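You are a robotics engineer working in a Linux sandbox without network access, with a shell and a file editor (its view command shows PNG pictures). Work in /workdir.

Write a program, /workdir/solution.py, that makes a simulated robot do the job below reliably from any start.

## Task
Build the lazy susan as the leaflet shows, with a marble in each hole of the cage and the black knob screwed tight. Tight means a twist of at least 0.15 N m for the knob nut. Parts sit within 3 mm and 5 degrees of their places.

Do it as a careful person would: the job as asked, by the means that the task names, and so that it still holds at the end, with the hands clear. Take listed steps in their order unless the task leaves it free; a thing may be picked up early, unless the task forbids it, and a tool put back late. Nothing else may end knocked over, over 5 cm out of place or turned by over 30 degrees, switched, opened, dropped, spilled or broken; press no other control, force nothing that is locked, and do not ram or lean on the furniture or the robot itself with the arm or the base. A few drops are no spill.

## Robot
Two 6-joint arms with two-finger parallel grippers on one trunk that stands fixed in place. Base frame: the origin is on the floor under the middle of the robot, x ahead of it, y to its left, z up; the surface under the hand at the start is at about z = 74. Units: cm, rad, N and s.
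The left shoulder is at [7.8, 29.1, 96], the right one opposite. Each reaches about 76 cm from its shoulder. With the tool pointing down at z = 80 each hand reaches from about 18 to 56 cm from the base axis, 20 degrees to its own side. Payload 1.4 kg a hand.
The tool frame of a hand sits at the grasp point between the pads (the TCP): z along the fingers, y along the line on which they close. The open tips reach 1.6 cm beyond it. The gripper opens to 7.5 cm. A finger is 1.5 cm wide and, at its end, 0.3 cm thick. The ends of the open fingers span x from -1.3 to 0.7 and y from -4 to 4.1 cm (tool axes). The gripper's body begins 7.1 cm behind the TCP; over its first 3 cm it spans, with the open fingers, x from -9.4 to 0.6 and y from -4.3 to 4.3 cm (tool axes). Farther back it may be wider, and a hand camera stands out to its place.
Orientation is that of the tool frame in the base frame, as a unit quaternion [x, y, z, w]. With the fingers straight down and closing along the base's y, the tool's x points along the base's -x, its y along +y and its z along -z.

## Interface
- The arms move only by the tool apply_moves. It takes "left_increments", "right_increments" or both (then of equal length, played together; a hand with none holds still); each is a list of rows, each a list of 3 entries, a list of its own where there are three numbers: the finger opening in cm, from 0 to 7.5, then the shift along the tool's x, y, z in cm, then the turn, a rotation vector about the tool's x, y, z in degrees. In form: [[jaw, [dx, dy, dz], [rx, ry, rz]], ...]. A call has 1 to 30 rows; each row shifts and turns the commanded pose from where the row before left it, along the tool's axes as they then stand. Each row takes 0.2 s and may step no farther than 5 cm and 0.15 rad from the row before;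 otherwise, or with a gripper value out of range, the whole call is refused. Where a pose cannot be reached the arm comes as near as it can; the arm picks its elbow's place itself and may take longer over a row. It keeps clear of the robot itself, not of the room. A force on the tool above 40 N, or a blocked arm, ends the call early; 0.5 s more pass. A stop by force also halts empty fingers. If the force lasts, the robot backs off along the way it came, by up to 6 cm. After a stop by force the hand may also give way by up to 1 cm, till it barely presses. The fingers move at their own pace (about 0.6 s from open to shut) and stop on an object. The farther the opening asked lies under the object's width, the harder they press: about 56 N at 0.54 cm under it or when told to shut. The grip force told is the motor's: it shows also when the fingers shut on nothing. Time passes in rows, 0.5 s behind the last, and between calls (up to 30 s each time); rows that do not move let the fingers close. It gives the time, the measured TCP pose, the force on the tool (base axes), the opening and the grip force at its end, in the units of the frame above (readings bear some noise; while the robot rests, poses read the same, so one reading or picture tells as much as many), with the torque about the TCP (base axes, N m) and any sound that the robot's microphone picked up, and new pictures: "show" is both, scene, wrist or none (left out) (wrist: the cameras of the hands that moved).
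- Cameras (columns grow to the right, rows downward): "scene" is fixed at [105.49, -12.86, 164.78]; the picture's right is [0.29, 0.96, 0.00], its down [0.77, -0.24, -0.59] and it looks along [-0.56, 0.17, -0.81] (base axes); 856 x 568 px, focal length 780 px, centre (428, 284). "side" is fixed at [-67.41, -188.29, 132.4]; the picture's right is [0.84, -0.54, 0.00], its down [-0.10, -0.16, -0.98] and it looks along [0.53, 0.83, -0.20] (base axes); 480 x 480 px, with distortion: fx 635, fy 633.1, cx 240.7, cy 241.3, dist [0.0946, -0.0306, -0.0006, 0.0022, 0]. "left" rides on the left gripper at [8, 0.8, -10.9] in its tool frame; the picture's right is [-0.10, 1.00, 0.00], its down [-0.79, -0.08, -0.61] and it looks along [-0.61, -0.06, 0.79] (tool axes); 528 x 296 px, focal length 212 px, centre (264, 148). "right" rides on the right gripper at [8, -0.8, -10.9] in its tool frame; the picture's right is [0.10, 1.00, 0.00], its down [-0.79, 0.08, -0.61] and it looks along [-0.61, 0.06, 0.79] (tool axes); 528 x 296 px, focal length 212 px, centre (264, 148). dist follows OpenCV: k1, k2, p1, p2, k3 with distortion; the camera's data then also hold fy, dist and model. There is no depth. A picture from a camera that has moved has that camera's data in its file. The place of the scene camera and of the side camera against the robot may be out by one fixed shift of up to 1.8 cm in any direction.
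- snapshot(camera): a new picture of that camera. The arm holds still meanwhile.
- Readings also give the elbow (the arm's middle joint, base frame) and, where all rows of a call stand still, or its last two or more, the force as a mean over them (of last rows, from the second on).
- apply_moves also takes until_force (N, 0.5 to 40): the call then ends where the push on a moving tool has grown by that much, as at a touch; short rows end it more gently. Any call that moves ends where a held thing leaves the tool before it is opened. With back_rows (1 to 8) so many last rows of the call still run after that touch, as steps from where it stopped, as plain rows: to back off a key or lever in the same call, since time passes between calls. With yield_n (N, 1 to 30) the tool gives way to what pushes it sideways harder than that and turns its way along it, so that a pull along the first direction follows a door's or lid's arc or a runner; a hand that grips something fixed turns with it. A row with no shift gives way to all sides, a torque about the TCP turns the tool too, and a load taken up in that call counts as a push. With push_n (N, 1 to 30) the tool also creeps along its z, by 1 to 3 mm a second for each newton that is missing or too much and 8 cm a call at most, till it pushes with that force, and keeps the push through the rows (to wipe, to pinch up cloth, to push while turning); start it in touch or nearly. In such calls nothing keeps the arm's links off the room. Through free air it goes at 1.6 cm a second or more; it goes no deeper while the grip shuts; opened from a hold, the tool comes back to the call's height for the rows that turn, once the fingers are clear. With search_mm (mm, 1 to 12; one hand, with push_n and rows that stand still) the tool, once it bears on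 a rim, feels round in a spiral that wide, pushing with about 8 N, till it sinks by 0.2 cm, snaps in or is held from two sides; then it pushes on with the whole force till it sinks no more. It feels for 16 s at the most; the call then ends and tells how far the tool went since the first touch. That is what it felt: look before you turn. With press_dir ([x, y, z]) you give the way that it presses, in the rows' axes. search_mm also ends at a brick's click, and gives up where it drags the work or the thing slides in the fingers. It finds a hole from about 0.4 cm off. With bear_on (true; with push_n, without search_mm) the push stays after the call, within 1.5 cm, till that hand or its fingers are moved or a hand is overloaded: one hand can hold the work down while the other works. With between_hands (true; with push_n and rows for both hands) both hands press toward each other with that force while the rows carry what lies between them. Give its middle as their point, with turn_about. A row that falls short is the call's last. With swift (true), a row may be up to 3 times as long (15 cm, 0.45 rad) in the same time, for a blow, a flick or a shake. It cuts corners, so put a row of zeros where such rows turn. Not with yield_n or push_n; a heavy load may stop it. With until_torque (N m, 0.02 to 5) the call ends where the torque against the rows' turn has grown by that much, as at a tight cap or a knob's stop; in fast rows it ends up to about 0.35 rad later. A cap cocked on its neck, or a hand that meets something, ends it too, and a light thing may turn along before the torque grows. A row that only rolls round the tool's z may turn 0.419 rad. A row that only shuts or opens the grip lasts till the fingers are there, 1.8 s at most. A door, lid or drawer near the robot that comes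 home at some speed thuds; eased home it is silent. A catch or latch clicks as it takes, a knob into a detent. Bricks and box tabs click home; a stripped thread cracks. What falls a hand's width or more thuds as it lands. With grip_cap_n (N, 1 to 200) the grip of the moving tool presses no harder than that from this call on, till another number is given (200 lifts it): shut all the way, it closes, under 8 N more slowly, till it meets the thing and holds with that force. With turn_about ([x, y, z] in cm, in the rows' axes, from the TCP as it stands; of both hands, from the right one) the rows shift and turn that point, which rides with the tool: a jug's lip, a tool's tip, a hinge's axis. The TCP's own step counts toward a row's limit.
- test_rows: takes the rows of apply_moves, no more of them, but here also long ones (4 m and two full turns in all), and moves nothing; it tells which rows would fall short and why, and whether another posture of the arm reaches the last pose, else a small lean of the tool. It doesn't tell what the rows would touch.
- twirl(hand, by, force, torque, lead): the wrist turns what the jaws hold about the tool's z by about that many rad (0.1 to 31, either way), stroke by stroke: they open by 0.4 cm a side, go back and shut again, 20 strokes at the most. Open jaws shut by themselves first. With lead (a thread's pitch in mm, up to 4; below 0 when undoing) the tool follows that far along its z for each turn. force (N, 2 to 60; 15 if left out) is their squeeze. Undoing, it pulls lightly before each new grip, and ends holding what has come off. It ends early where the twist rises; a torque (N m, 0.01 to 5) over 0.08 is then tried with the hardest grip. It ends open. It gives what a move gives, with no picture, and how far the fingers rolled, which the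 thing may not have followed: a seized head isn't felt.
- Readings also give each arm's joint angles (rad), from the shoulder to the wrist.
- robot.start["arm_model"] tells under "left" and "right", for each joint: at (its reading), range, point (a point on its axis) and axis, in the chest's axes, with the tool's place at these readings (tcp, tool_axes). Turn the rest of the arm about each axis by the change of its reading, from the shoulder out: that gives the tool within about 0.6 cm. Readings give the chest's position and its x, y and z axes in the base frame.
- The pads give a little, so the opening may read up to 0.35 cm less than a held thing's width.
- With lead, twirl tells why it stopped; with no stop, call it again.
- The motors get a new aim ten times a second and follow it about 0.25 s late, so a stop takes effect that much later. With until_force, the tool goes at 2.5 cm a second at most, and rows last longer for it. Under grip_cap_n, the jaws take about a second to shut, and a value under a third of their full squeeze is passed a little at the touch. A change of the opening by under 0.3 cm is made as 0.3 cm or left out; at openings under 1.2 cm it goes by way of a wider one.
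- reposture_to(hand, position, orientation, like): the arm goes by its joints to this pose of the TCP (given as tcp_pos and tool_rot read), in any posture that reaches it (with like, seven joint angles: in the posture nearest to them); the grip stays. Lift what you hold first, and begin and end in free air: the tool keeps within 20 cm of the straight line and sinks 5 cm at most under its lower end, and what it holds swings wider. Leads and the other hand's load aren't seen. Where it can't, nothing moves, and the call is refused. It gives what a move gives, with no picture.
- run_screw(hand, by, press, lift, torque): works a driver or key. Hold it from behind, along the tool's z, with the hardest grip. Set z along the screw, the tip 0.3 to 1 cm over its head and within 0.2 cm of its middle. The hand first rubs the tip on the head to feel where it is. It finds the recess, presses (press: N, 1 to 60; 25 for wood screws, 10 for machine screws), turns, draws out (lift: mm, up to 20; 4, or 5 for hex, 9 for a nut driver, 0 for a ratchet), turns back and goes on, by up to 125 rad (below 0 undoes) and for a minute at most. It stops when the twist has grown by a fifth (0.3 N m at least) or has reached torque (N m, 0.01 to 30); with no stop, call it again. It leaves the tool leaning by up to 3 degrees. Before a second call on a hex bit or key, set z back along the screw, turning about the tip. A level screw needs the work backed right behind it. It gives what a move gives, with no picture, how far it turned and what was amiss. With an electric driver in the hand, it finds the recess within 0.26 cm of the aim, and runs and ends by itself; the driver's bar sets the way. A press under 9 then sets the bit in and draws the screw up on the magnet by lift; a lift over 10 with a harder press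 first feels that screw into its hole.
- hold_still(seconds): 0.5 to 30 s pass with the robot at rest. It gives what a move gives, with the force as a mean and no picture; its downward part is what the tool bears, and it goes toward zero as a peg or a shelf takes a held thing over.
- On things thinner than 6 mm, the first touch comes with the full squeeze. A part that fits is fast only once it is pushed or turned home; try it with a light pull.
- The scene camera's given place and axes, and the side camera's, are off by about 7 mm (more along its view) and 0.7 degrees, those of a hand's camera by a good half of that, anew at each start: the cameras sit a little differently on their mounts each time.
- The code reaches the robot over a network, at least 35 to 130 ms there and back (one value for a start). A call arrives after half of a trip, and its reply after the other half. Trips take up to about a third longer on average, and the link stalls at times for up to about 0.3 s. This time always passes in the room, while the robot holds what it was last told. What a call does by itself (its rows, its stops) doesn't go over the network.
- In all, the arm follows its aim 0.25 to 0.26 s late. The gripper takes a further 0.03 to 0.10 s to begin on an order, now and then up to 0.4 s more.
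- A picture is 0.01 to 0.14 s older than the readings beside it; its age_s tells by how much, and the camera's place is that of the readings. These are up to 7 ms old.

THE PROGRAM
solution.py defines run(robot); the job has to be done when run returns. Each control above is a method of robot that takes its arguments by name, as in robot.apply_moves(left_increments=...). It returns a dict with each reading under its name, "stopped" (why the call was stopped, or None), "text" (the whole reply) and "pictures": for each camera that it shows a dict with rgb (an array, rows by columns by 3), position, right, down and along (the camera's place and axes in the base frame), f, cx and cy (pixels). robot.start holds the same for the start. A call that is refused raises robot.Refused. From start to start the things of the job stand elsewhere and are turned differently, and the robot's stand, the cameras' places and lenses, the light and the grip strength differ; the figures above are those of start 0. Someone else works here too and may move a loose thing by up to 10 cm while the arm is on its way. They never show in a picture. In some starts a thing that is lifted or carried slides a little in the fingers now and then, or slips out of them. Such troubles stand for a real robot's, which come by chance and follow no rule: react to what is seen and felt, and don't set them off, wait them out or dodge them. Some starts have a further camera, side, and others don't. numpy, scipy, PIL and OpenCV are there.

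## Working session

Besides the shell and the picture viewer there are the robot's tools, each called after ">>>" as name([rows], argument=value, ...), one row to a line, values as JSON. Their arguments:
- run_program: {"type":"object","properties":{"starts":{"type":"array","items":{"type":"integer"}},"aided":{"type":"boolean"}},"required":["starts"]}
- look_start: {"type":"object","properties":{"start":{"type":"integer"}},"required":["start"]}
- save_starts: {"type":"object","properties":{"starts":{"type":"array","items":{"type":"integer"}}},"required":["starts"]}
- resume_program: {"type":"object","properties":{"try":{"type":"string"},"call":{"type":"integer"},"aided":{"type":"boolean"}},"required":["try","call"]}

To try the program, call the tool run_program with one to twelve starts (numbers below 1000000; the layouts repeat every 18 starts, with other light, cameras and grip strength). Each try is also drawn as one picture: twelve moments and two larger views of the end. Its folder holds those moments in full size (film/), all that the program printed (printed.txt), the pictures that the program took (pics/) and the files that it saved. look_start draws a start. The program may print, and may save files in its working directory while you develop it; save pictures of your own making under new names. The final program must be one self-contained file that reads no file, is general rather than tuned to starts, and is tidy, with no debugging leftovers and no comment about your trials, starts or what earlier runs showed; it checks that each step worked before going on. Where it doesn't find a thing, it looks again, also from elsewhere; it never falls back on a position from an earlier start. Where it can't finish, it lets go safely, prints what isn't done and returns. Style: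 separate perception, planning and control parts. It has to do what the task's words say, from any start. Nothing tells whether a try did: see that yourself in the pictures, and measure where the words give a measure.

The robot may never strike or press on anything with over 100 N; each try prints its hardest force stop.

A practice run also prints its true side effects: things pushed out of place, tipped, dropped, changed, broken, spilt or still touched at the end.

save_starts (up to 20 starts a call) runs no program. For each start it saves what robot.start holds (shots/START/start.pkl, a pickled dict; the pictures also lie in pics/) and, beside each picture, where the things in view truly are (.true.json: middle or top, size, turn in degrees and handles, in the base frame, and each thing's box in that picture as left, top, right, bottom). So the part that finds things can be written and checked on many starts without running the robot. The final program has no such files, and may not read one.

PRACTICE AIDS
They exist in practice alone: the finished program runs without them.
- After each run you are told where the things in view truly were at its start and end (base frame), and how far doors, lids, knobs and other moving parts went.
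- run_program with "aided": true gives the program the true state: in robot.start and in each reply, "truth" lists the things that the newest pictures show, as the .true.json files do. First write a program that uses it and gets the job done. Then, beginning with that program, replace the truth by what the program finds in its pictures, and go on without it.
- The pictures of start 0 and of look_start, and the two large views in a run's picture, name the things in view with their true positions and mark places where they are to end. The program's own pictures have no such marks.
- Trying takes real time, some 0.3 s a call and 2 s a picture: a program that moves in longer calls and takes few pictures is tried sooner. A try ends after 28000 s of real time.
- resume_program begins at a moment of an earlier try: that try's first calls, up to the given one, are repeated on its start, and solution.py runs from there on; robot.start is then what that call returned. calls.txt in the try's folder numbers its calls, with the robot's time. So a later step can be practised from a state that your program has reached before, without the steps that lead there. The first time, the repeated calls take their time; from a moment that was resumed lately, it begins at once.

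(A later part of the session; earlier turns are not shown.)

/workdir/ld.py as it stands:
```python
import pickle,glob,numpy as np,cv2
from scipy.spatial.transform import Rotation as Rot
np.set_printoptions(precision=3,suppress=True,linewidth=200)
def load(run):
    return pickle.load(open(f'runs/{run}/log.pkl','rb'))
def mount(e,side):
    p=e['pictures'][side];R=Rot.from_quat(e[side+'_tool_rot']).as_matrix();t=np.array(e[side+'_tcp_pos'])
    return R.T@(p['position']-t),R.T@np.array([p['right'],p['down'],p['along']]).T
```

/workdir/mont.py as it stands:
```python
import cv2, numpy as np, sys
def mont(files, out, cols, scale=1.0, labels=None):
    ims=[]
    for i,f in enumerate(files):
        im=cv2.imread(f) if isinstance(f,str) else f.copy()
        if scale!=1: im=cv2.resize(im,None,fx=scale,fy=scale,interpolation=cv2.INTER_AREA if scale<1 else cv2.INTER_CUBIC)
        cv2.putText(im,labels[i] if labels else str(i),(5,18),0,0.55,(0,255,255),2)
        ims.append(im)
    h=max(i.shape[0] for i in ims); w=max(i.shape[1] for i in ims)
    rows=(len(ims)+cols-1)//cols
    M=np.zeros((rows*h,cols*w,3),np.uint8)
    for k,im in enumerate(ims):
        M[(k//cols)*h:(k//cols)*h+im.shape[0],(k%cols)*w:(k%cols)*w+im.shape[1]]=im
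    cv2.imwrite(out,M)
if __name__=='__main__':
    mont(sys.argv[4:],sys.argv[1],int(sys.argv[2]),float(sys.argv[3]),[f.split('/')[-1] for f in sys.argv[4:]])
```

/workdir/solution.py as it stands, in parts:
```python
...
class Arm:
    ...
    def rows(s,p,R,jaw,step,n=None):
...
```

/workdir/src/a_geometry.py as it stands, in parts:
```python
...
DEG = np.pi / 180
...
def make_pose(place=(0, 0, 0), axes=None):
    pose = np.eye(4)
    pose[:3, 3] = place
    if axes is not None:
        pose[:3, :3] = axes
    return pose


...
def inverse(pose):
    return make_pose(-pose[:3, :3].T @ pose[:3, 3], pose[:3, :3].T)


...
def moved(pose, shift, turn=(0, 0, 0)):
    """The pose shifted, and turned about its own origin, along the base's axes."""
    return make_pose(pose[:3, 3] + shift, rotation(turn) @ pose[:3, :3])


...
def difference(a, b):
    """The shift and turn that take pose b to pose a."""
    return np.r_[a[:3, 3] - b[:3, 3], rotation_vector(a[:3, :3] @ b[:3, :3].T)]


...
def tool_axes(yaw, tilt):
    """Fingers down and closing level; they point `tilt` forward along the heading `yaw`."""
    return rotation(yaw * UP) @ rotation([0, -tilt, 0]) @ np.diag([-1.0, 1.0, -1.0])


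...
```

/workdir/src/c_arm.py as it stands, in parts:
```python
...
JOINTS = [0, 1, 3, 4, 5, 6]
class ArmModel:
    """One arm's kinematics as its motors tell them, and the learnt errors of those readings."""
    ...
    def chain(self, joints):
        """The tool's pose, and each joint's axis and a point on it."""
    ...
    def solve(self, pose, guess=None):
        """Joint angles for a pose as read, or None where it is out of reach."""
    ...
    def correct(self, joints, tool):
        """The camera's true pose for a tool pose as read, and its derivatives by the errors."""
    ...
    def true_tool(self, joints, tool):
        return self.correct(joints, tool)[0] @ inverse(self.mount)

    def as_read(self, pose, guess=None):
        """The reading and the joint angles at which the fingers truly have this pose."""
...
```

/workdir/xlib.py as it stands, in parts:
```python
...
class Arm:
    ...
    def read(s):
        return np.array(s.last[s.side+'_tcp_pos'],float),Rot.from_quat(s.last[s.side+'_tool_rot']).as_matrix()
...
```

View /workdir/start0/pics/000_scene.png

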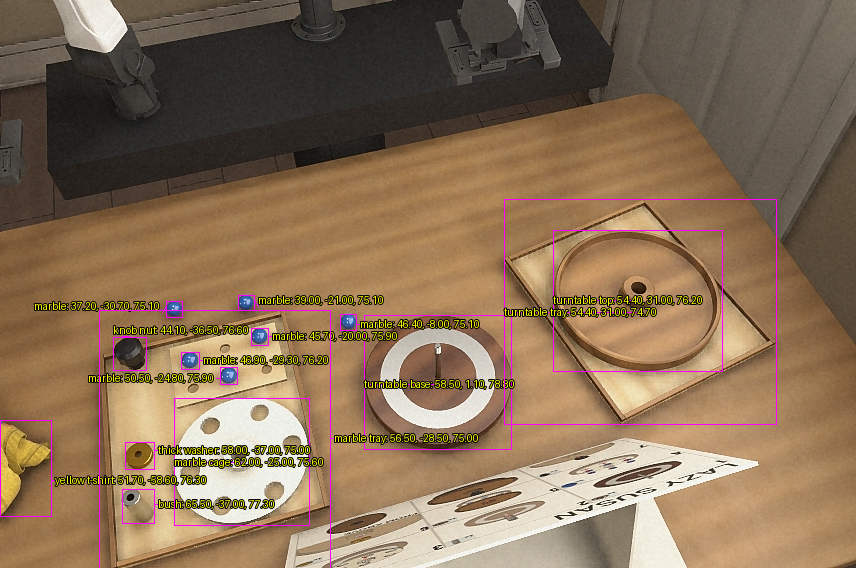

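View /workdir/v/leaf.png

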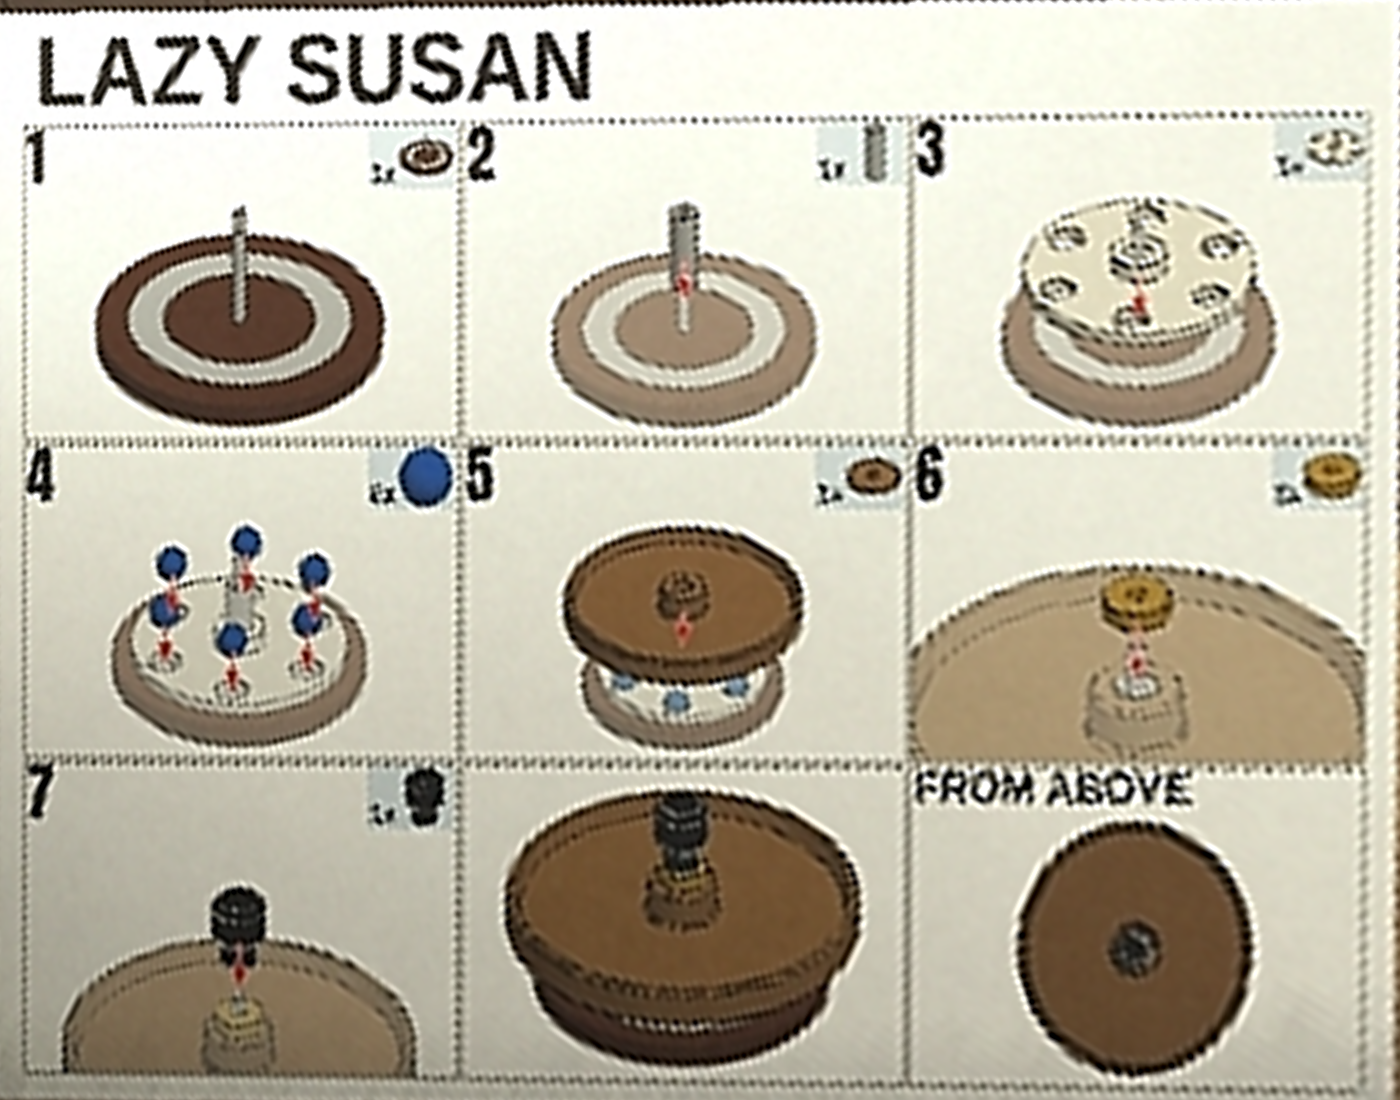

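```bash
cd /workdir && ls runs/002_start0/pics runs/004_start0/pics && python3 -c "
import pickle
L=pickle.load(open('runs/004_start0/log.pkl','rb'))
print(L[-1]['text'])
for t in L[-1]['truth']: print(t)
print(L[-1].keys())
"; python3 mont.py v/a.png 3 1 $(ls runs/002_start0/pics/*right.png runs/002_start0/pics/*left.png | head -15)
```

```text
runs/002_start0/pics:
000_left.json
000_left.png
000_right.json
000_right.png
000_scene.json
000_scene.png
000_side.json
000_side.png
004_right.json
004_right.png
037_right.json
037_right.png
038_right.json
038_right.png
039_right.json
039_right.png
041_right.json
041_right.png
042_right.json
042_right.png
044_right.json
044_right.png
044_scene.json
044_scene.png
046_right.json
046_right.png
048_right.json
048_right.png
051_right.json
051_right.png
052_right.json
052_right.png
055_left.json
055_left.png
057_left.json
057_left.png
058_left.json
058_left.png
059_left.json
059_left.png
059_scene.json
059_scene.png
061_left.json
061_left.png
062_left.json
062_left.png
063_left.json
063_left.png
065_left.json
065_left.png
066_left.json
066_left.png

runs/004_start0/pics:
000_left.json
000_left.png
000_right.json
000_right.png
000_scene.json
000_scene.png
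000_side.json
000_side.png
005_right.json
005_right.png
005_scene.json
005_scene.png
006_right.json
006_right.png
006_scene.json
006_scene.png
012_right.json
012_right.png
012_scene.json
012_scene.png
013_right.json
013_right.png
013_scene.json
013_scene.png
027_right.json
027_right.png
027_scene.json
027_scene.png
028_right.json
028_right.png
028_scene.json
028_scene.png
time_s: 44.3
left_tcp_pos: [24.79, 40.22, 100.01]
left_tool_rot: [-0.176, 0.984, 0.003, -0.003]
left_ft_force: [1.0, -1.0, -0.7]
left_mean force: [-0.56, -0.62, 0.03]
left_torque: [0.02, 0.04, 0.09]
left_grip_width: 7.5
left_gripper_force: 0.1
left_joint angles: [-0.469, -0.051, 0.0, 1.796, 1.4, 1.578, -0.115]
left_elbow: [6.61, 30.31, 122.39]
right_tcp_pos: [34.88, -2.03, 88.76]
right_tool_rot: [-0.252, 0.925, 0.075, 0.274]
right_ft_force: [2.4, 0.8, -2.2]
right_mean force: [1.42, 0.27, -2.48]
right_torque: [0.06, -0.01, 0.05]
right_grip_width: 3.96
right_gripper_force: 0.1
right_joint angles: [0.805, 0.232, 0.0, 2.0, 0.351, 1.717, 0.23]
right_elbow: [11.59, -24.19, 121.7]
right joints allow a turn about the tool's z of: [1.745, -2.269]
chest position: [-0.0, 0.01, 96.02]
chest axes: [[1.0, 0.0, 0.0], [0.0, 1.0, 0.0], [0.0, 0.0, 1.0]]
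{'name': 'turntable base', 'centre': [38.3, -0.3, 78.8], 'size': [19.0, 19.0, 9.6], 'yaw': 122.0, 'tilt': 0, 'foot_top_z': [74.0, 83.6]}
{'name': 'bush', 'centre': [65.5, -37.0, 77.3], 'size': [2.0, 2.0, 5.5], 'yaw': -90.0, 'tilt': 0, 'foot_top_z': [74.6, 80.1]}
{'name': 'marble cage', 'centre': [62.0, -25.0, 75.6], 'size': [16.2, 16.2, 2.0], 'yaw': -90.0, 'tilt': 0, 'foot_top_z': [74.6, 76.6]}
{'name': 'marble', 'centre': [39.0, -21.0, 75.1], 'size': [2.2, 2.2, 2.2], 'yaw': -37.0, 'tilt': 0, 'foot_top_z': [74.0, 76.2]}
{'name': 'marble', 'centre': [50.5, -24.8, 75.9], 'size': [2.2, 2.2, 2.2], 'yaw': 180.0, 'tilt': 0, 'foot_top_z': [74.8, 77.0]}
{'name': 'marble', 'centre': [46.9, -29.3, 76.2], 'size': [2.2, 2.2, 2.2], 'yaw': 177.0, 'tilt': 1, 'foot_top_z': [75.1, 77.3]}
{'name': 'marble', 'centre': [46.4, -8.0, 75.1], 'size': [2.2, 2.2, 2.2], 'yaw': -118.0, 'tilt': 18, 'foot_top_z': [73.6, 76.6]}
{'name': 'marble', 'centre': [45.7, -20.0, 75.9], 'size': [2.2, 2.2, 2.2], 'yaw': 170.0, 'tilt': 36, 'foot_top_z': [74.2, 77.6]}
{'name': 'marble', 'centre': [37.2, -30.7, 75.1], 'size': [2.2, 2.2, 2.2], 'yaw': 83.0, 'tilt': 0, 'foot_top_z': [74.0, 76.2]}
{'name': 'turntable top', 'centre': [54.4, 31.0, 76.2], 'size': [22.6, 22.6, 3.2], 'yaw': -80.0, 'tilt': 0, 'foot_top_z': [74.6, 77.8]}
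{'name': 'thick washer', 'centre': [58.0, -37.0, 75.0], 'size': [3.2, 3.2, 0.9], 'yaw': -90.0, 'tilt': 0, 'foot_top_z': [74.6, 75.5]}
{'name': 'knob nut', 'centre': [44.1, -36.5, 76.6], 'size': [3.6, 3.4, 4.1], 'yaw': 71.0, 'tilt': 0, 'foot_top_z': [74.6, 78.7]}
{'name': 'marble tray', 'centre': [56.5, -28.5, 75.0], 'size': [25.0, 29.0, 2.0], 'yaw': -90.0, 'tilt': 0, 'foot_top_z': [74.0, 76.0]}
{'name': 'turntable tray', 'centre': [54.4, 31.0, 74.7], 'size': [25.0, 29.0, 1.4], 'yaw': -80.0, 'tilt': 0, 'foot_top_z': [74.0, 75.4]}
{'name': 'brown carton back bottom flap', 'centre': [38.4, -9.5, 49.1], 'handles': [[35.4, -13.1, 49.1]], 'moves': 'turns', 'axis': [0.0, -1.0, 0.0], 'pivot': [42.2, -9.5, 49.1], 'now': 0.0, 'shut_open': [90.0, 0.0]}
{'name': 'brown carton front bottom flap', 'centre': [38.4, 5.5, 48.2], 'handles': [[35.4, 9.1, 48.2]], 'moves': 'turns', 'axis': [0.0, 1.0, 0.0], 'pivot': [42.2, 5.5, 48.2], 'now': 0.0, 'shut_open': [90.0, 0.0]}
dict_keys(['stopped', 'text', 'time_s', 'left_tcp_pos', 'left_tool_rot', 'left_ft_force', 'left_mean force', 'left_torque', 'left_grip_width', 'left_gripper_force', 'left_joint angles', 'left_elbow', 'right_tcp_pos', 'right_tool_rot', 'right_ft_force', 'right_mean force', 'right_torque', 'right_grip_width', 'right_gripper_force', 'right_joint angles', 'right_elbow', "right joints allow a turn about the tool's z of", 'chest position', 'chest axes', 'truth', 'pictures', 'tag', 'side', 'cp', 'cR'])
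```

View /workdir/v/a.png

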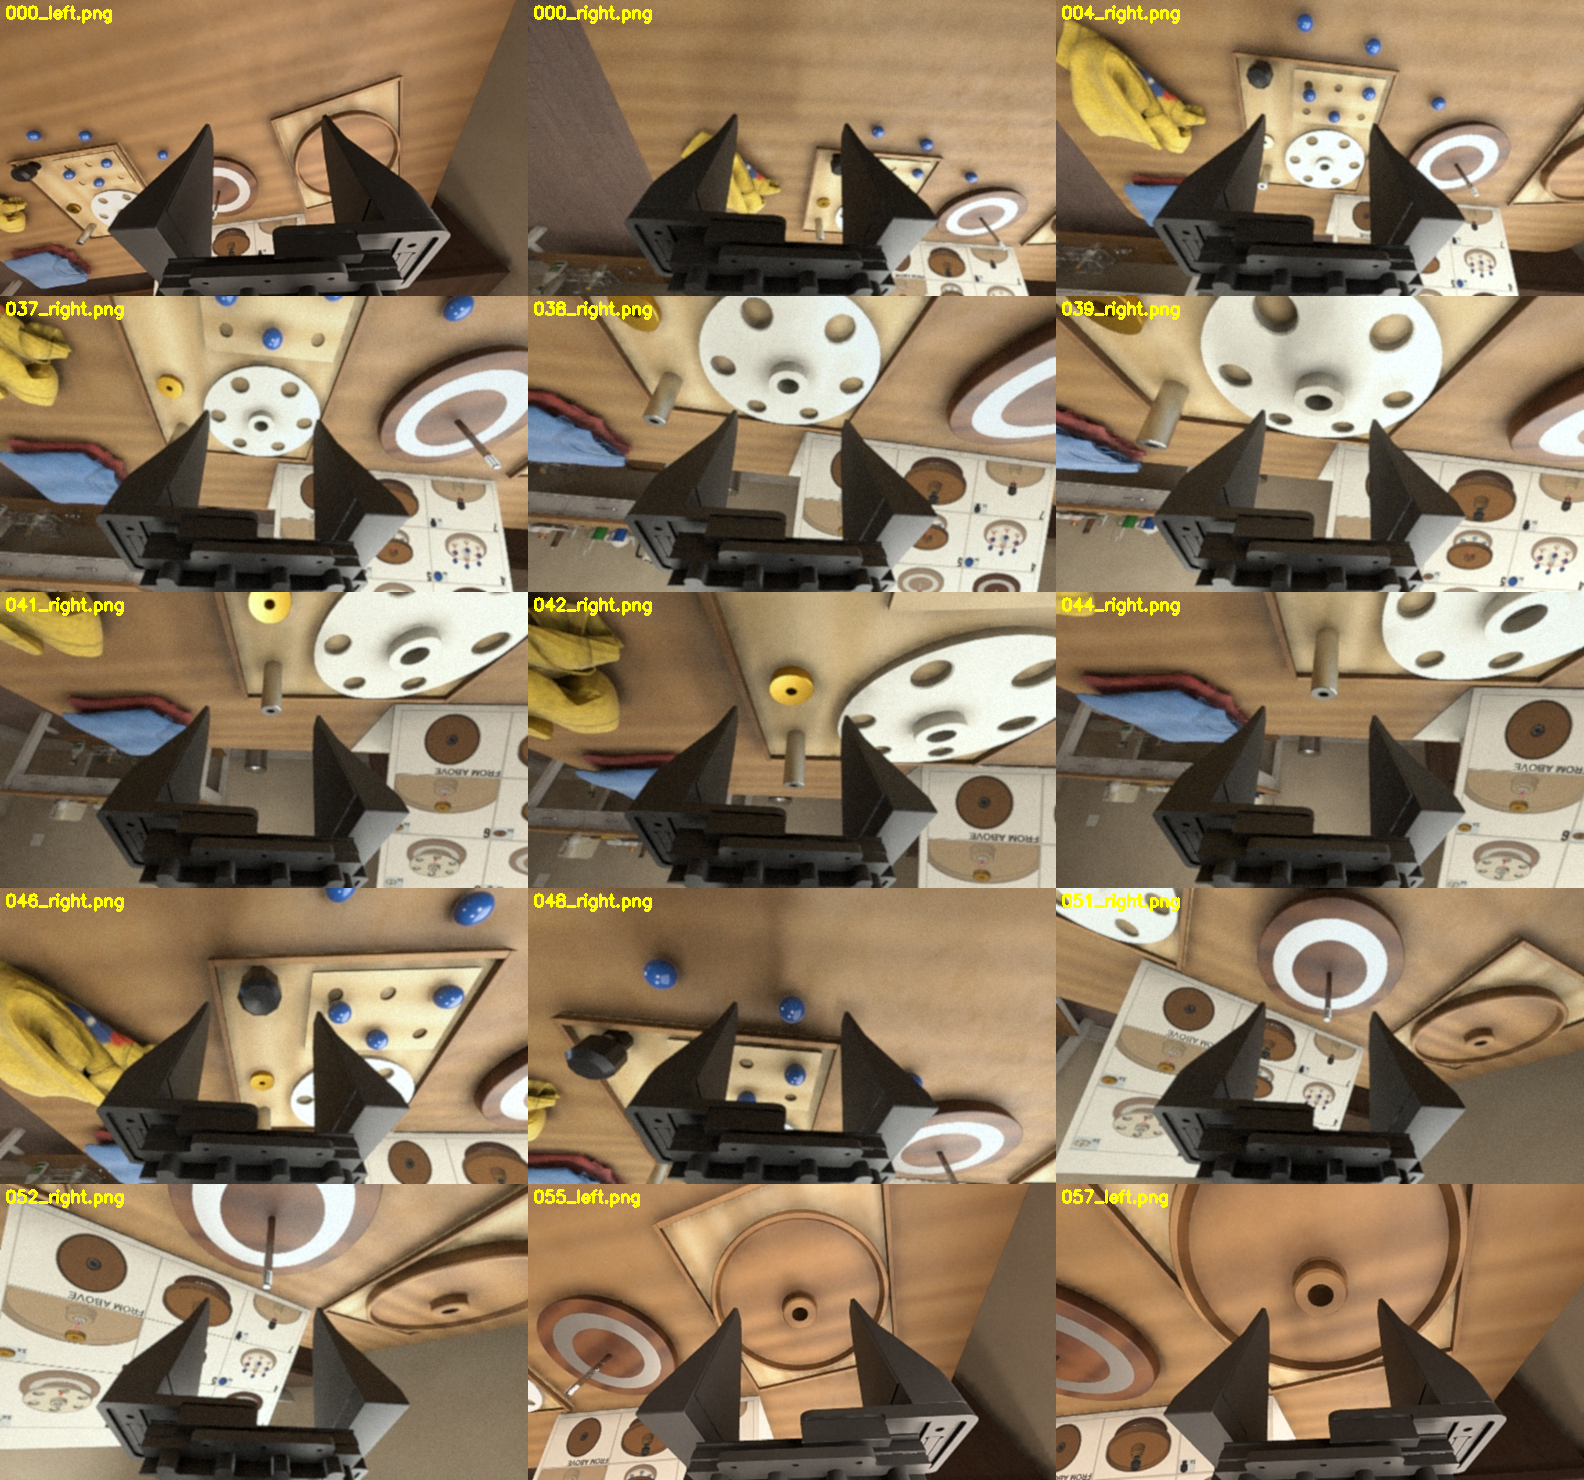

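```bash
cd /workdir && cat ba2.py && python3 fb.py | tail -9 && cat > cal0.py <<'EOF'
from ld import *
exec(open('src/a_geometry.py').read()+open('src/c_arm.py').read())
out=pickle.load(open('ba2.pkl','rb'))
print(out[0].keys())
EOF
python3 cal0.py
```

```text
from ba import *
D.update(pickle.load(open('ba.pkl','rb'))[0]);D.update(f=212.1,k1=0,bt=2.0,ct=.78,ri=5,ro=7.4,hp=6.2)
import ba
oldp=ba.points
def pts(D,T,eye,only=None):
    P,Tt,O,W,V,N=oldp(D,T,eye,only);return P,Tt,O,W,V&np.isin(N,['ri','ro','cR','hr','cho']),N
ba.points=pts
out=[]
for run in sys.argv[1:]:
  L=load(run);T={x['name']:np.array(x['centre']) for x in L[0]['truth']}
  for e in L:
    if e['tag']!='pic': continue
    v=View(e['pictures'][e['side']]);v.e=e;v.T=T;finger_mask(v,e['side'],7.5);v.pos0=v.pos.copy();v.axes0=v.axes.copy()
    try:
        v.x=coarse(v,T);refit(v,(6,4,3,2))
    except Exception as ex: continue
    if len(v.r)<90: continue
    P=pts(D,T,v.pos)[0];r=resid(v,v.x,P,D)
    J=np.array([(resid(v,v.x+1e-4*d,P,D)-r)/1e-4 for d in np.eye(6)]).T;w=1/(1+(r/.3)**2)
    out.append(dict(run=run,side=e['side'],q=np.array(e[e['side']+'_joint angles'])[[0,1,3,4,5,6]],x=v.x,pos0=v.pos0,axes0=v.axes0,med=np.median(abs(r)),H=J.T@(w[:,None]*J)/.3**2,F=e[e['side']+'_ft_force'],Tq=e[e['side']+'_torque'],model=L[0]['arm_model'][e['side']],n=len(r),cage='cR' in v.names))
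pickle.dump(out,open('ba2.pkl','wb'))
for o in out[:50:2]: print(o['side'],o['q'],o['x'][:3],np.degrees(o['x'][3:]),round(o['med'],2),o['n'],o['cage'])
0 left [-0.357 -0.148  0.057] [ 0.173 -0.045 -0.131] 0.0674991667635367
0 right [-0.058  0.005 -0.347] [-0.103  0.128 -0.01 ] 0.0938206590728791
10 left [ 0.069  0.033 -0.027] [-0.103 -0.095  0.125] 0.10695253235675847
10 right [-0.009 -0.001  0.321] [-0.099  0.035  0.045] 0.05221139784022462
003_start0 left [-0.382 -0.183  0.055] [ 0.044  0.095 -0.258] 0.1395954747823526
003_start0 right [-0.088  0.04  -0.382] [0.038 0.103 0.12 ] 0.19297112383038895
003_start10 left [0.045 0.071 0.028] [-0.144 -0.059  0.259] 0.16266797911926179
003_start10 right [-0.073  0.054  0.329] [0.026 0.063 0.289] 0.15703267540741567
[0.07, 0.09, 0.06, 0.06, 0.08, 0.09, 0.06, 0.07, 0.06, 0.1, 0.12, 0.09, 0.07, 0.07, 0.08, 0.06, 0.07, 0.06, 0.07, 0.08, 0.11, 0.05, 0.07, 0.09, 0.06, 0.05, 0.07, 0.09, 0.06, 0.08, 0.08, 0.04, 0.07, 0.1, 0.06, 0.08, 0.14, 0.19, 0.16, 0.16]
dict_keys(['run', 'side', 'q', 'x', 'pos0', 'axes0', 'med', 'H', 'F', 'Tq', 'model', 'n', 'cage'])
```

```bash
cd /workdir && cat > cal0.py <<'EOF'
from ld import *
exec(open('src/a_geometry.py').read()+open('src/c_arm.py').read())
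out=pickle.load(open('ba2.pkl','rb'))
FX={'left':([-0.37,-0.165,0.056],[0.1,0,-.2]),'right':([-0.07,0.02,-0.365],[0,.1,.05])}
L=load('003_start0');res={}
for side in ('left','right'):
    M=ArmModel(L[0],side)
    pm,Rm=mount(L[0],side);Rm=Rotation.from_matrix(Rm).as_matrix()
    M.given_mount=make_pose(pm,Rm);M.mount=moved(M.given_mount,np.array(FX[side][0]),np.array(FX[side][1])*DEG)
    E=[e for e in L if e['tag']=='pic' and e['side']==side]
    O=[o for o in out if o['run']=='003_start0' and o['side']==side and o['med']<.2]
    for o in O:
        e=[e for e in E if np.allclose(e['pictures'][side]['position'],o['pos0'])][0]
        o['toolA']=make_pose(e[side+'_tcp_pos'],Rotation.from_quat(e[side+'_tool_rot']).as_matrix())
        o['toolB']=make_pose(o['pos0'],o['axes0'])@inverse(M.given_mount)
        o['toolC']=M.chain(o['q'])[0]
        o['cam']=moved(make_pose(o['pos0'],o['axes0']),o['x'][:3],o['x'][3:])
        o['W']=np.linalg.inv(np.linalg.inv(o['H']+1e-3*np.eye(6))+np.diag([.03]*3+[.001]*3)**2)
    for key in ('toolC','toolB','toolA'):
        M.errors[:]=0
        for it in range(8):
            H=np.diag(M.ERROR_SIGMA**-2);g=-H@M.errors;rs=[];ch=[]
            for o in O:
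                c,J=M.correct(o['q'],o[key]);r=difference(o['cam'],c);x2=r@o['W']@r;w=1/(1+x2/(12 if it>1 else 1e4));H=H+w*J.T@o['W']@J;g=g+w*J.T@o['W']@r;rs.append(r);ch.append(x2)
            M.errors+=np.linalg.solve(H,g)
        rs=np.median(abs(np.array(rs)),0)
        print(side,key,len(O),np.median(ch).round(2),rs[:3],rs[3:]/DEG)
    print(np.degrees(M.errors[:10]).round(1),M.errors[10:13],np.degrees(M.errors[13:16]),M.errors[16:19],np.degrees(M.errors[19:]))
    res[side]=(M.errors.round(5).tolist(),M.mount.round(5).tolist())
    print([difference(o['toolA'],o['toolC']).round(3).tolist() for o in O[:3]])
    print([difference(o['toolA'],o['toolB']).round(3).tolist() for o in O[:3]])
open('cal0_data.py','w').write('CAL0='+repr(res)+'\n')
print(L[1]['text'][:400]); print(L[5]['pictures'].get('right',L[5]['pictures'].get('left')).keys())
EOF
python3 cal0.py; cat runs/003_start0/pics/010_*.json | head -30
```

```text
left toolC 13 6.98 [0.487 0.682 0.046] [0.069 0.106 2.067]
left toolB 13 6.6 [0.509 0.682 0.065] [0.049 0.109 2.084]
left toolA 13 5.47 [0.491 0.687 0.056] [0.091 0.119 2.071]
[-0.4  2.3 -0.4  4.5  1.1 -3.1 -0.  -0.1  0.2 -0.3] [-0.037 -0.006 -0.016] [-0.289  0.249  0.022] [ 1.246 -0.656  0.068] [-0.423 -0.818  0.062]
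[[-0.027, 0.01, -0.055, -0.0, 0.002, -0.001], [-0.023, -0.036, -0.03, 0.002, -0.001, -0.002], [0.002, -0.085, 0.015, -0.001, -0.002, -0.002]]
[[0.065, 0.016, -0.041, -0.001, 0.003, -0.001], [0.009, 0.008, -0.045, 0.001, -0.0, -0.0], [0.035, -0.004, -0.053, 0.0, 0.001, -0.001]]
right toolC 36 12.62 [0.041 0.059 0.034] [0.052 0.065 0.128]
right toolB 36 11.13 [0.03  0.056 0.031] [0.042 0.053 0.111]
right toolA 36 11.24 [0.031 0.06  0.036] [0.061 0.06  0.099]
[ 0.4  0.7  0.  -1.4  1.7  0.7  0.   0.2  0.2  1.4] [-0.092 -0.045 -0.073] [-0.342  0.054  0.098] [-0.182  0.182  0.056] [-0.056 -1.23   0.062]
[[-0.022, -0.022, -0.086, -0.0, 0.002, 0.0], [0.006, -0.037, -0.017, 0.0, 0.0, -0.001], [0.022, -0.031, 0.022, 0.001, -0.001, -0.001]]
[[-0.058, -0.005, -0.013, -0.001, 0.001, 0.0], [-0.005, 0.033, -0.048, 0.0, 0.002, -0.0], [0.026, 0.002, 0.024, 0.0, 0.001, -0.0]]
time_s: 2.4
left_tcp_pos: [24.73, 40.04, 99.96]
left_tool_rot: [-0.185, 0.983, 0.003, -0.005]
left_ft_force: [-4.5, -1.4, -2.6]
left_torque: [0.02, 0.05, 0.03]
left_grip_width: 7.5
left_gripper_force: 0.1
left_joint angles: [-0.468, -0.052, 0.0, 1.799, 1.401, 1.578, -0.096]
left_elbow: [6.61, 30.31, 122.39]
right_tcp_pos: [25.87, -46.42, 96.04]
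right_tool_rot: [0.003, 1.0, -0.003, -0.004]
right_ft
dict_keys(['position', 'right', 'down', 'along', 'f', 'cx', 'cy', 'age_s', 'rgb'])
{"position": [38.42, -31.68, 100.7], "right": [0.1707, 0.9853, -0.0091], "down": [0.6733, -0.1099, 0.7312], "along": [0.7194, -0.1309, -0.6822], "f": 212.1, "cx": 264.0, "cy": 148.0, "age_s": 0.047}
```

```bash
cd /workdir && cat > x2.py <<'EOF'
import pickle
np.set_printoptions(precision=2,suppress=True,linewidth=200)
LOG=[]
def save(): pickle.dump(LOG,open('log.pkl','wb'))
def say(*a):
    with open('say.txt','a') as f: print(*a,file=f)
class H:
    def __init__(s,robot,side,start=None):
        s.r=robot;s.side=side;s.last=robot.start;s.M=ArmModel(dict(robot.start,arm_model=ARM),side)
        s.M.errors=np.array(CAL0[side][0]);s.M.mount=np.array(CAL0[side][1]);s.jaw=min(7.5,robot.start[side+'_grip_width']);s.aim=s.read()
    def read(s): return make_pose(s.last[s.side+'_tcp_pos'],Rotation.from_quat(s.last[s.side+'_tool_rot']).as_matrix())
    def q(s): return np.array(s.last[s.side+'_joint angles'])[JOINTS]
    def true(s): return s.M.true_tool(s.q(),s.read())
    def send(s,aims,jaw=None,step=3,still=0,tag='',turn=.14,**kw):
        s.jaw=s.jaw if jaw is None else jaw;rows=[]
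        for a in aims:
            d=difference(a,s.aim);n=int(max(1,np.ceil(np.linalg.norm(d[:3])/step),np.ceil(np.linalg.norm(d[3:])/turn)));d/=n
            for i in range(n):
                R=s.aim[:3,:3];rows.append([s.jaw,(R.T@d[:3]).tolist(),np.degrees(R.T@d[3:]).tolist()]);s.aim=moved(s.aim,d[:3],d[3:])
        rows+=[[s.jaw,[0,0,0],[0,0,0]]]*still
        s.last=s.r.apply_moves(**{s.side+'_increments':rows},**kw);s.note(tag);return s.last
    def note(s,tag):
        L=s.last;d=difference(s.read(),s.aim);qa=s.M.solve(s.aim,s.q());qm=s.M.solve(s.read(),s.q())
        say(tag,'t',L['time_s'],'p',s.true()[:3,3],'lag',d[:3],'ql',None if qa is None or qm is None else np.degrees(qm-qa),'F',L[s.side+'_ft_force'],'w',L[s.side+'_grip_width'],L['stopped'] or '')
        LOG.append(dict(L,tag=tag,side=s.side,aim=s.aim.copy()))
    def by(s,shift,turn=(0,0,0),**kw): return s.send([moved(s.aim,np.array(shift,float),turn)],**kw)
    def go(s,pose,**kw):
        tool,q=s.M.as_read(pose);d=difference(tool,s.read());return s.by(d[:3],d[3:],**kw)
    def settle(s,pose,n=4,tol=.1,**kw):
        for i in range(n):
            d=difference(pose,s.true())
            if np.linalg.norm(d[:3])<tol and np.linalg.norm(d[3:])<.7*DEG: break
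            s.by(d[:3],d[3:],**dict(dict(still=1,tag=' settle'),**kw))
    def see(s,name,cam='scene'):
        t=s.r.snapshot(camera=cam);LOG.append(dict(t,tag='snap',side=s.side));x=[x for x in t['truth'] if x['name']==name]
        return x[0] if x else None
def T(p,yaw,tilt): return make_pose(p,tool_axes(yaw*DEG,tilt*DEG))
def brief(x): return x and (x['name'],x['centre'],x['tilt'],x['yaw'])
EOF
python3 - <<'EOF'
import pickle,numpy as np
s=pickle.load(open('/workdir/shots/0/start.pkl','rb'))
import json
open('/workdir/cal0_data.py','a').write('ARM='+json.dumps(s['arm_model'],default=lambda a:np.asarray(a).tolist())+'\n')
EOF
cat > e4.py <<'EOF'
def run(robot):
    try:
        R=H(robot,'right');L=H(robot,'left')
        L.go(T([25,40,100],20,0),tag='away')
        R.go(T([54,-1.5,88],30,33));R.go(T([58.5,1.1,86],30,33),jaw=4)
        R.go(T([58.5,1.1,80],30,33),step=1.5);R.settle(T([58.5,1.1,80],30,33))
        R.by([0,0,0],jaw=0,still=4,tag='shut');R.by([0,0,5],step=1);R.by([-23,-3,0],step=1.5);R.by([0,0,-5],step=.7,still=2)
        R.by([0,0,0],jaw=4,still=3);R.by([-3,-2,12],show='both')
        base=R.see('turntable base');say(brief(base))
        R.go(T([60,-37,88],-7,36));R.go(T([65.5,-37,84],-7,36));R.go(T([65.5,-37,78.6],-7,36),step=1.5);R.settle(T([65.5,-37,78.6],-7,36))
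        R.by([0,0,0],still=1,show='both',tag='at');R.by([0,0,0],jaw=0,still=4,show='both',tag='shut');say(brief(R.see('bush')))
        R.by([0,0,4],step=1,show='both');R.by([-8,0,7]);say(brief(R.see('bush')))
        P=np.r_[base['centre'][:2],88.5]
        R.go(T(P,40,36),still=1);R.settle(T(P,40,36),n=6,tol=.03);R.by([0,0,0],show='both',tag='hover');say(brief(R.see('bush')))
        say('--- repeat approach')
        A=R.aim.copy()
        for k in range(4):
            R.send([moved(A,np.array([-.6,.6,2]),np.array([1,1,2])*DEG),moved(A,np.array([0,0,1]))],step=1,tag='up')
            R.send([A],step=.3,still=1,tag='rep')
        say('--- small steps')
        for d in ([.1,0,0],)*6+([-.1,0,0],)*8+([0,.1,0],)*6+([0,-.1,0],)*8+([0,0,.1],)*6+([0,0,-.1],)*8:
            R.by(d,still=1,tag=str(d))
        R.settle(T(P,40,36),n=8,tol=.03);R.by([0,0,0],show='both',tag='hover');say(brief(R.see('bush')))
    finally: save()
EOF
cat src/a_geometry.py src/c_arm.py cal0_data.py x2.py e4.py > solution.py
```

```text
(no output)
```

>>> run_program(starts=[0], aided=true)

```text
start 0: the program crashed; ended at 0 s after 0 calls; force stops 0; side effects: none; picture: runs/005_start0/film.png
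truly, at the start (base frame, cm): turntable base middle [58.5, 1.1, 78.8], turned 116.0 degrees; bush middle [65.5, -37.0, 77.3], turned -90.0 degrees; marble cage middle [62.0, -25.0, 75.6], turned -90.0 degrees; marble middle [39.0, -21.0, 75.1], turned -37.0 degrees; marble middle [50.5, -24.8, 75.9], turned 180.0 degrees; marble middle [46.9, -29.3, 76.2], turned 177.0 degrees; marble middle [46.4, -8.0, 75.1], turned -118.0 degrees; marble middle [45.7, -20.0, 75.9], turned 170.0 degrees; marble middle [37.2, -30.7, 75.1], turned 83.0 degrees; turntable top middle [54.4, 31.0, 76.2], turned -80.0 degrees; thick washer middle [58.0, -37.0, 75.0], turned -90.0 degrees; knob nut middle [44.1, -36.5, 76.6], turned 71.0 degrees; yellow t-shirt middle [51.7, -58.6, 76.3], its own corners (two of the hem, then the upper outer ends) [[53.7, -67.5, 74.2], [59.6, -60.5, 75.5], [60.5, -53.1, 75.1], [41.6, -62.1, 74.1]], the middle of its top edge [55.0, -47.9, 75.4], 24% lying open; turntable tray middle [54.4, 31.0, 74.7], turned -80.0 degrees; marble tray middle [56.5, -28.5, 75.0], turned -90.0 degrees
truly, at the end (base frame, cm): turntable base middle [58.5, 1.1, 78.8], turned 116.0 degrees; bush middle [65.5, -37.0, 77.3], turned -90.0 degrees; marble cage middle [62.0, -25.0, 75.6], turned -90.0 degrees; marble middle [39.0, -21.0, 75.1], turned -37.0 degrees; marble middle [50.5, -24.8, 75.9], turned 180.0 degrees; marble middle [46.9, -29.3, 76.2], turned 177.0 degrees; marble middle [46.4, -8.0, 75.1], turned -118.0 degrees; marble middle [45.7, -20.0, 75.9], turned 170.0 degrees; marble middle [37.2, -30.7, 75.1], turned 83.0 degrees; turntable top middle [54.4, 31.0, 76.2], turned -80.0 degrees; thick washer middle [58.0, -37.0, 75.0], turned -90.0 degrees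; knob nut middle [44.1, -36.5, 76.6], turned 71.0 degrees; yellow t-shirt middle [51.7, -58.6, 76.3], its own corners (two of the hem, then the upper outer ends) [[53.7, -67.5, 74.2], [59.6, -60.5, 75.5], [60.5, -53.1, 75.1], [41.6, -62.1, 74.1]], the middle of its top edge [55.0, -47.9, 75.4], 24% lying open; turntable tray middle [54.4, 31.0, 74.7], turned -80.0 degrees; marble tray middle [56.5, -28.5, 75.0], turned -90.0 degrees
ain
  File "<frozen runpy>", line 88, in _run_code
          ~~~~~~~~~~~~~~^^^^^^^^^^^^^^^
  File "<frozen runpy>", line 294, in run_path
  File "<frozen runpy>", line 98, in _run_module_code
  File "<frozen runpy>", line 88, in _run_code
  File "solution.py", line 200, in <module>
    ARM={"left": {"at": [0.48293, 0.18186, 0.0, 1.4844, 1.468, 1.56277, 0.47298], "range": [[-2.58309, 3.01942], [-1.53589, 2.05949], [0.0, 0.0], [0.03491, 3.05433], [-1.53589, 1.53589], [0.03491, 3.10669], [-2.05949, 2.05949]], "point": [[6.0, 30.0, -4.09], [7.77, 29.07, 0.0], [7.77, 29.07, 0.0], [12.0, 26.85, 25.96], [34.1, 15.26, 29.6], [37.65, 13.4, 22.23], [34.16, 15.2, 18.67]], "axis": [[0.0, 0.0, -1.0], [0.4644, 0.8856, 0.0], [0.0, 0.0, 0.0], [0.4644, 0.8856, 0.0], [0.4644, 0.8856, 0.0], [0.8856, -0.4644, 0.0073], [-0.0027, 0.0105, 0.9999]], "slides": [false, false, false, false, false, false, false], "tcp": [29.8, 15.11, 5.56], "tool_axes": [[-0.9999, 0.01, -0.0028], [0.01, 0.9999, -0.0104], [0.0027, -0.0105, -0.9999]]}, "right": {"at": [-0.59167, 0.08604, 0.0, 1.81462, 1.24302, 1.57848, -0.58364], "range": [[-2.58309, 3.01942], [-1.53589, 2.05949], [0.0, 0.0], [0.03491, 3.05433], [-1.53589, 1.53589], [0.03491, 3.10669], [-2.05949, 2.05949]], "point": [[6.0, -30.0, -4.09], [7.66, -31.11, 0.0], [7.66, -31.11, 0.0], [9.54, -32.38, 26.3], [30.4, -46.39, 24.04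], [33.66, -48.59, 16.63], [30.36, -46.4, 13.11]], "axis": [[0.0, 0.0, 1.0], [0.5577, 0.83, 0.0], [0.0, 0.0, 0.0], [0.5577, 0.83, 0.0], [0.5577, 0.83, 0.0], [-0.83, 0.5577, 0.0022], [-0.0061, -0.0052, -1.0]], "slides": [false, false, false, false, false, false, false], "tcp": [25.88, -46.43, 0.04], "tool_axes": [[-1.0, 0.0079, 0.0061], [0.0079, 1.0, -0.0053], [-0.0061, -0.0052, -1.0]]}}
                                                                                                                                                                                                                                                                                                                                                                                                                                                                                                                                                                                      ^^^^^
NameError: name 'false' is not defined. Did you mean: 'False'?
```

```bash
cd /workdir && sed -i 's/false/False/g' cal0_data.py && cat src/a_geometry.py src/c_arm.py cal0_data.py x2.py e4.py > solution.py && python3 -c "import solution"
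```

```text
(no output)
```

>>> run_program(starts=[0], aided=true)

```text
start 0: the program ran to its end; ended at 120 s after 97 calls; force stops 0; side effects: susan bush is still touched; picture: runs/006_start0/film.png
truly, at the start (base frame, cm): turntable base middle [58.5, 1.1, 78.8], turned 116.0 degrees; bush middle [65.5, -37.0, 77.3], turned -90.0 degrees; marble cage middle [62.0, -25.0, 75.6], turned -90.0 degrees; marble middle [39.0, -21.0, 75.1], turned -37.0 degrees; marble middle [50.5, -24.8, 75.9], turned 180.0 degrees; marble middle [46.9, -29.3, 76.2], turned 177.0 degrees; marble middle [46.4, -8.0, 75.1], turned -118.0 degrees; marble middle [45.7, -20.0, 75.9], turned 170.0 degrees; marble middle [37.2, -30.7, 75.1], turned 83.0 degrees; turntable top middle [54.4, 31.0, 76.2], turned -80.0 degrees; thick washer middle [58.0, -37.0, 75.0], turned -90.0 degrees; knob nut middle [44.1, -36.5, 76.6], turned 71.0 degrees; yellow t-shirt middle [51.7, -58.6, 76.3], its own corners (two of the hem, then the upper outer ends) [[53.7, -67.5, 74.2], [59.6, -60.5, 75.5], [60.5, -53.1, 75.1], [41.6, -62.1, 74.1]], the middle of its top edge [55.0, -47.9, 75.4], 24% lying open; turntable tray middle [54.4, 31.0, 74.7], turned -80.0 degrees; marble tray middle [56.5, -28.5, 75.0], turned -90.0 degrees
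truly, at the end (base frame, cm): turntable base middle [35.0, -2.5, 78.8], turned 115.0 degrees; bush middle [35.3, -2.2, 87.8], turned -42.0 degrees; marble cage middle [62.0, -25.0, 75.6], turned -90.0 degrees; marble middle [39.0, -21.0, 75.1], turned -37.0 degrees; marble middle [50.5, -24.8, 75.9], turned 180.0 degrees; marble middle [46.9, -29.3, 76.2], turned 177.0 degrees; marble middle [46.4, -8.0, 75.1], turned -118.0 degrees; marble middle [45.7, -20.0, 75.9], turned 170.0 degrees; marble middle [37.2, -30.7, 75.1], turned 83.0 degrees; turntable top middle [54.4, 31.0, 76.2], turned -80.0 degrees; thick washer middle [58.0, -37.0, 75.0], turned -90.0 degrees; knob nut middle [44.1, -36.5, 76.6], turned 71.0 degrees; marble tray middle [56.5, -28.5, 75.0], turned -90.0 degrees; turntable tray middle [54.4, 31.0, 74.7], turned -80.0 degrees; brown carton back bottom flap middle [38.4, -9.5, 49.1], turned to 0.0 degrees (shut 90.0, open 0.0); brown carton front bottom flap middle [38.4, 5.5, 48.2], turned to 0.0 degrees (shut 90.0, open 0.0)
truly, parts that move: brown carton back wall turns from 90 (shut) to 0 (open) degrees: 178 at the start, 178 to 178 on the way, 178 at the end; brown carton left wall turns from 90 (shut) to 0 (open) degrees: 2 at the start, 2 to 2 on the way, 2 at the end; brown carton back bottom flap turns from 90 (shut) to 0 (open) degrees: 0 at the start, 0 to 0 on the way, 0 at the end; brown carton front bottom flap turns from 90 (shut) to 0 (open) degrees: 0 at the start, 0 to 0 on the way, 0 at the end; brown carton right bottom flap turns from 90 (shut) to 0 (open) degrees: -0 at the start, -0 to -0 on the way, -0 at the end; brown carton left bottom flap turns from 90 (shut) to 0 (open) degrees: 0 at the start, 0 to 0 on the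 way, 0 at the end
```

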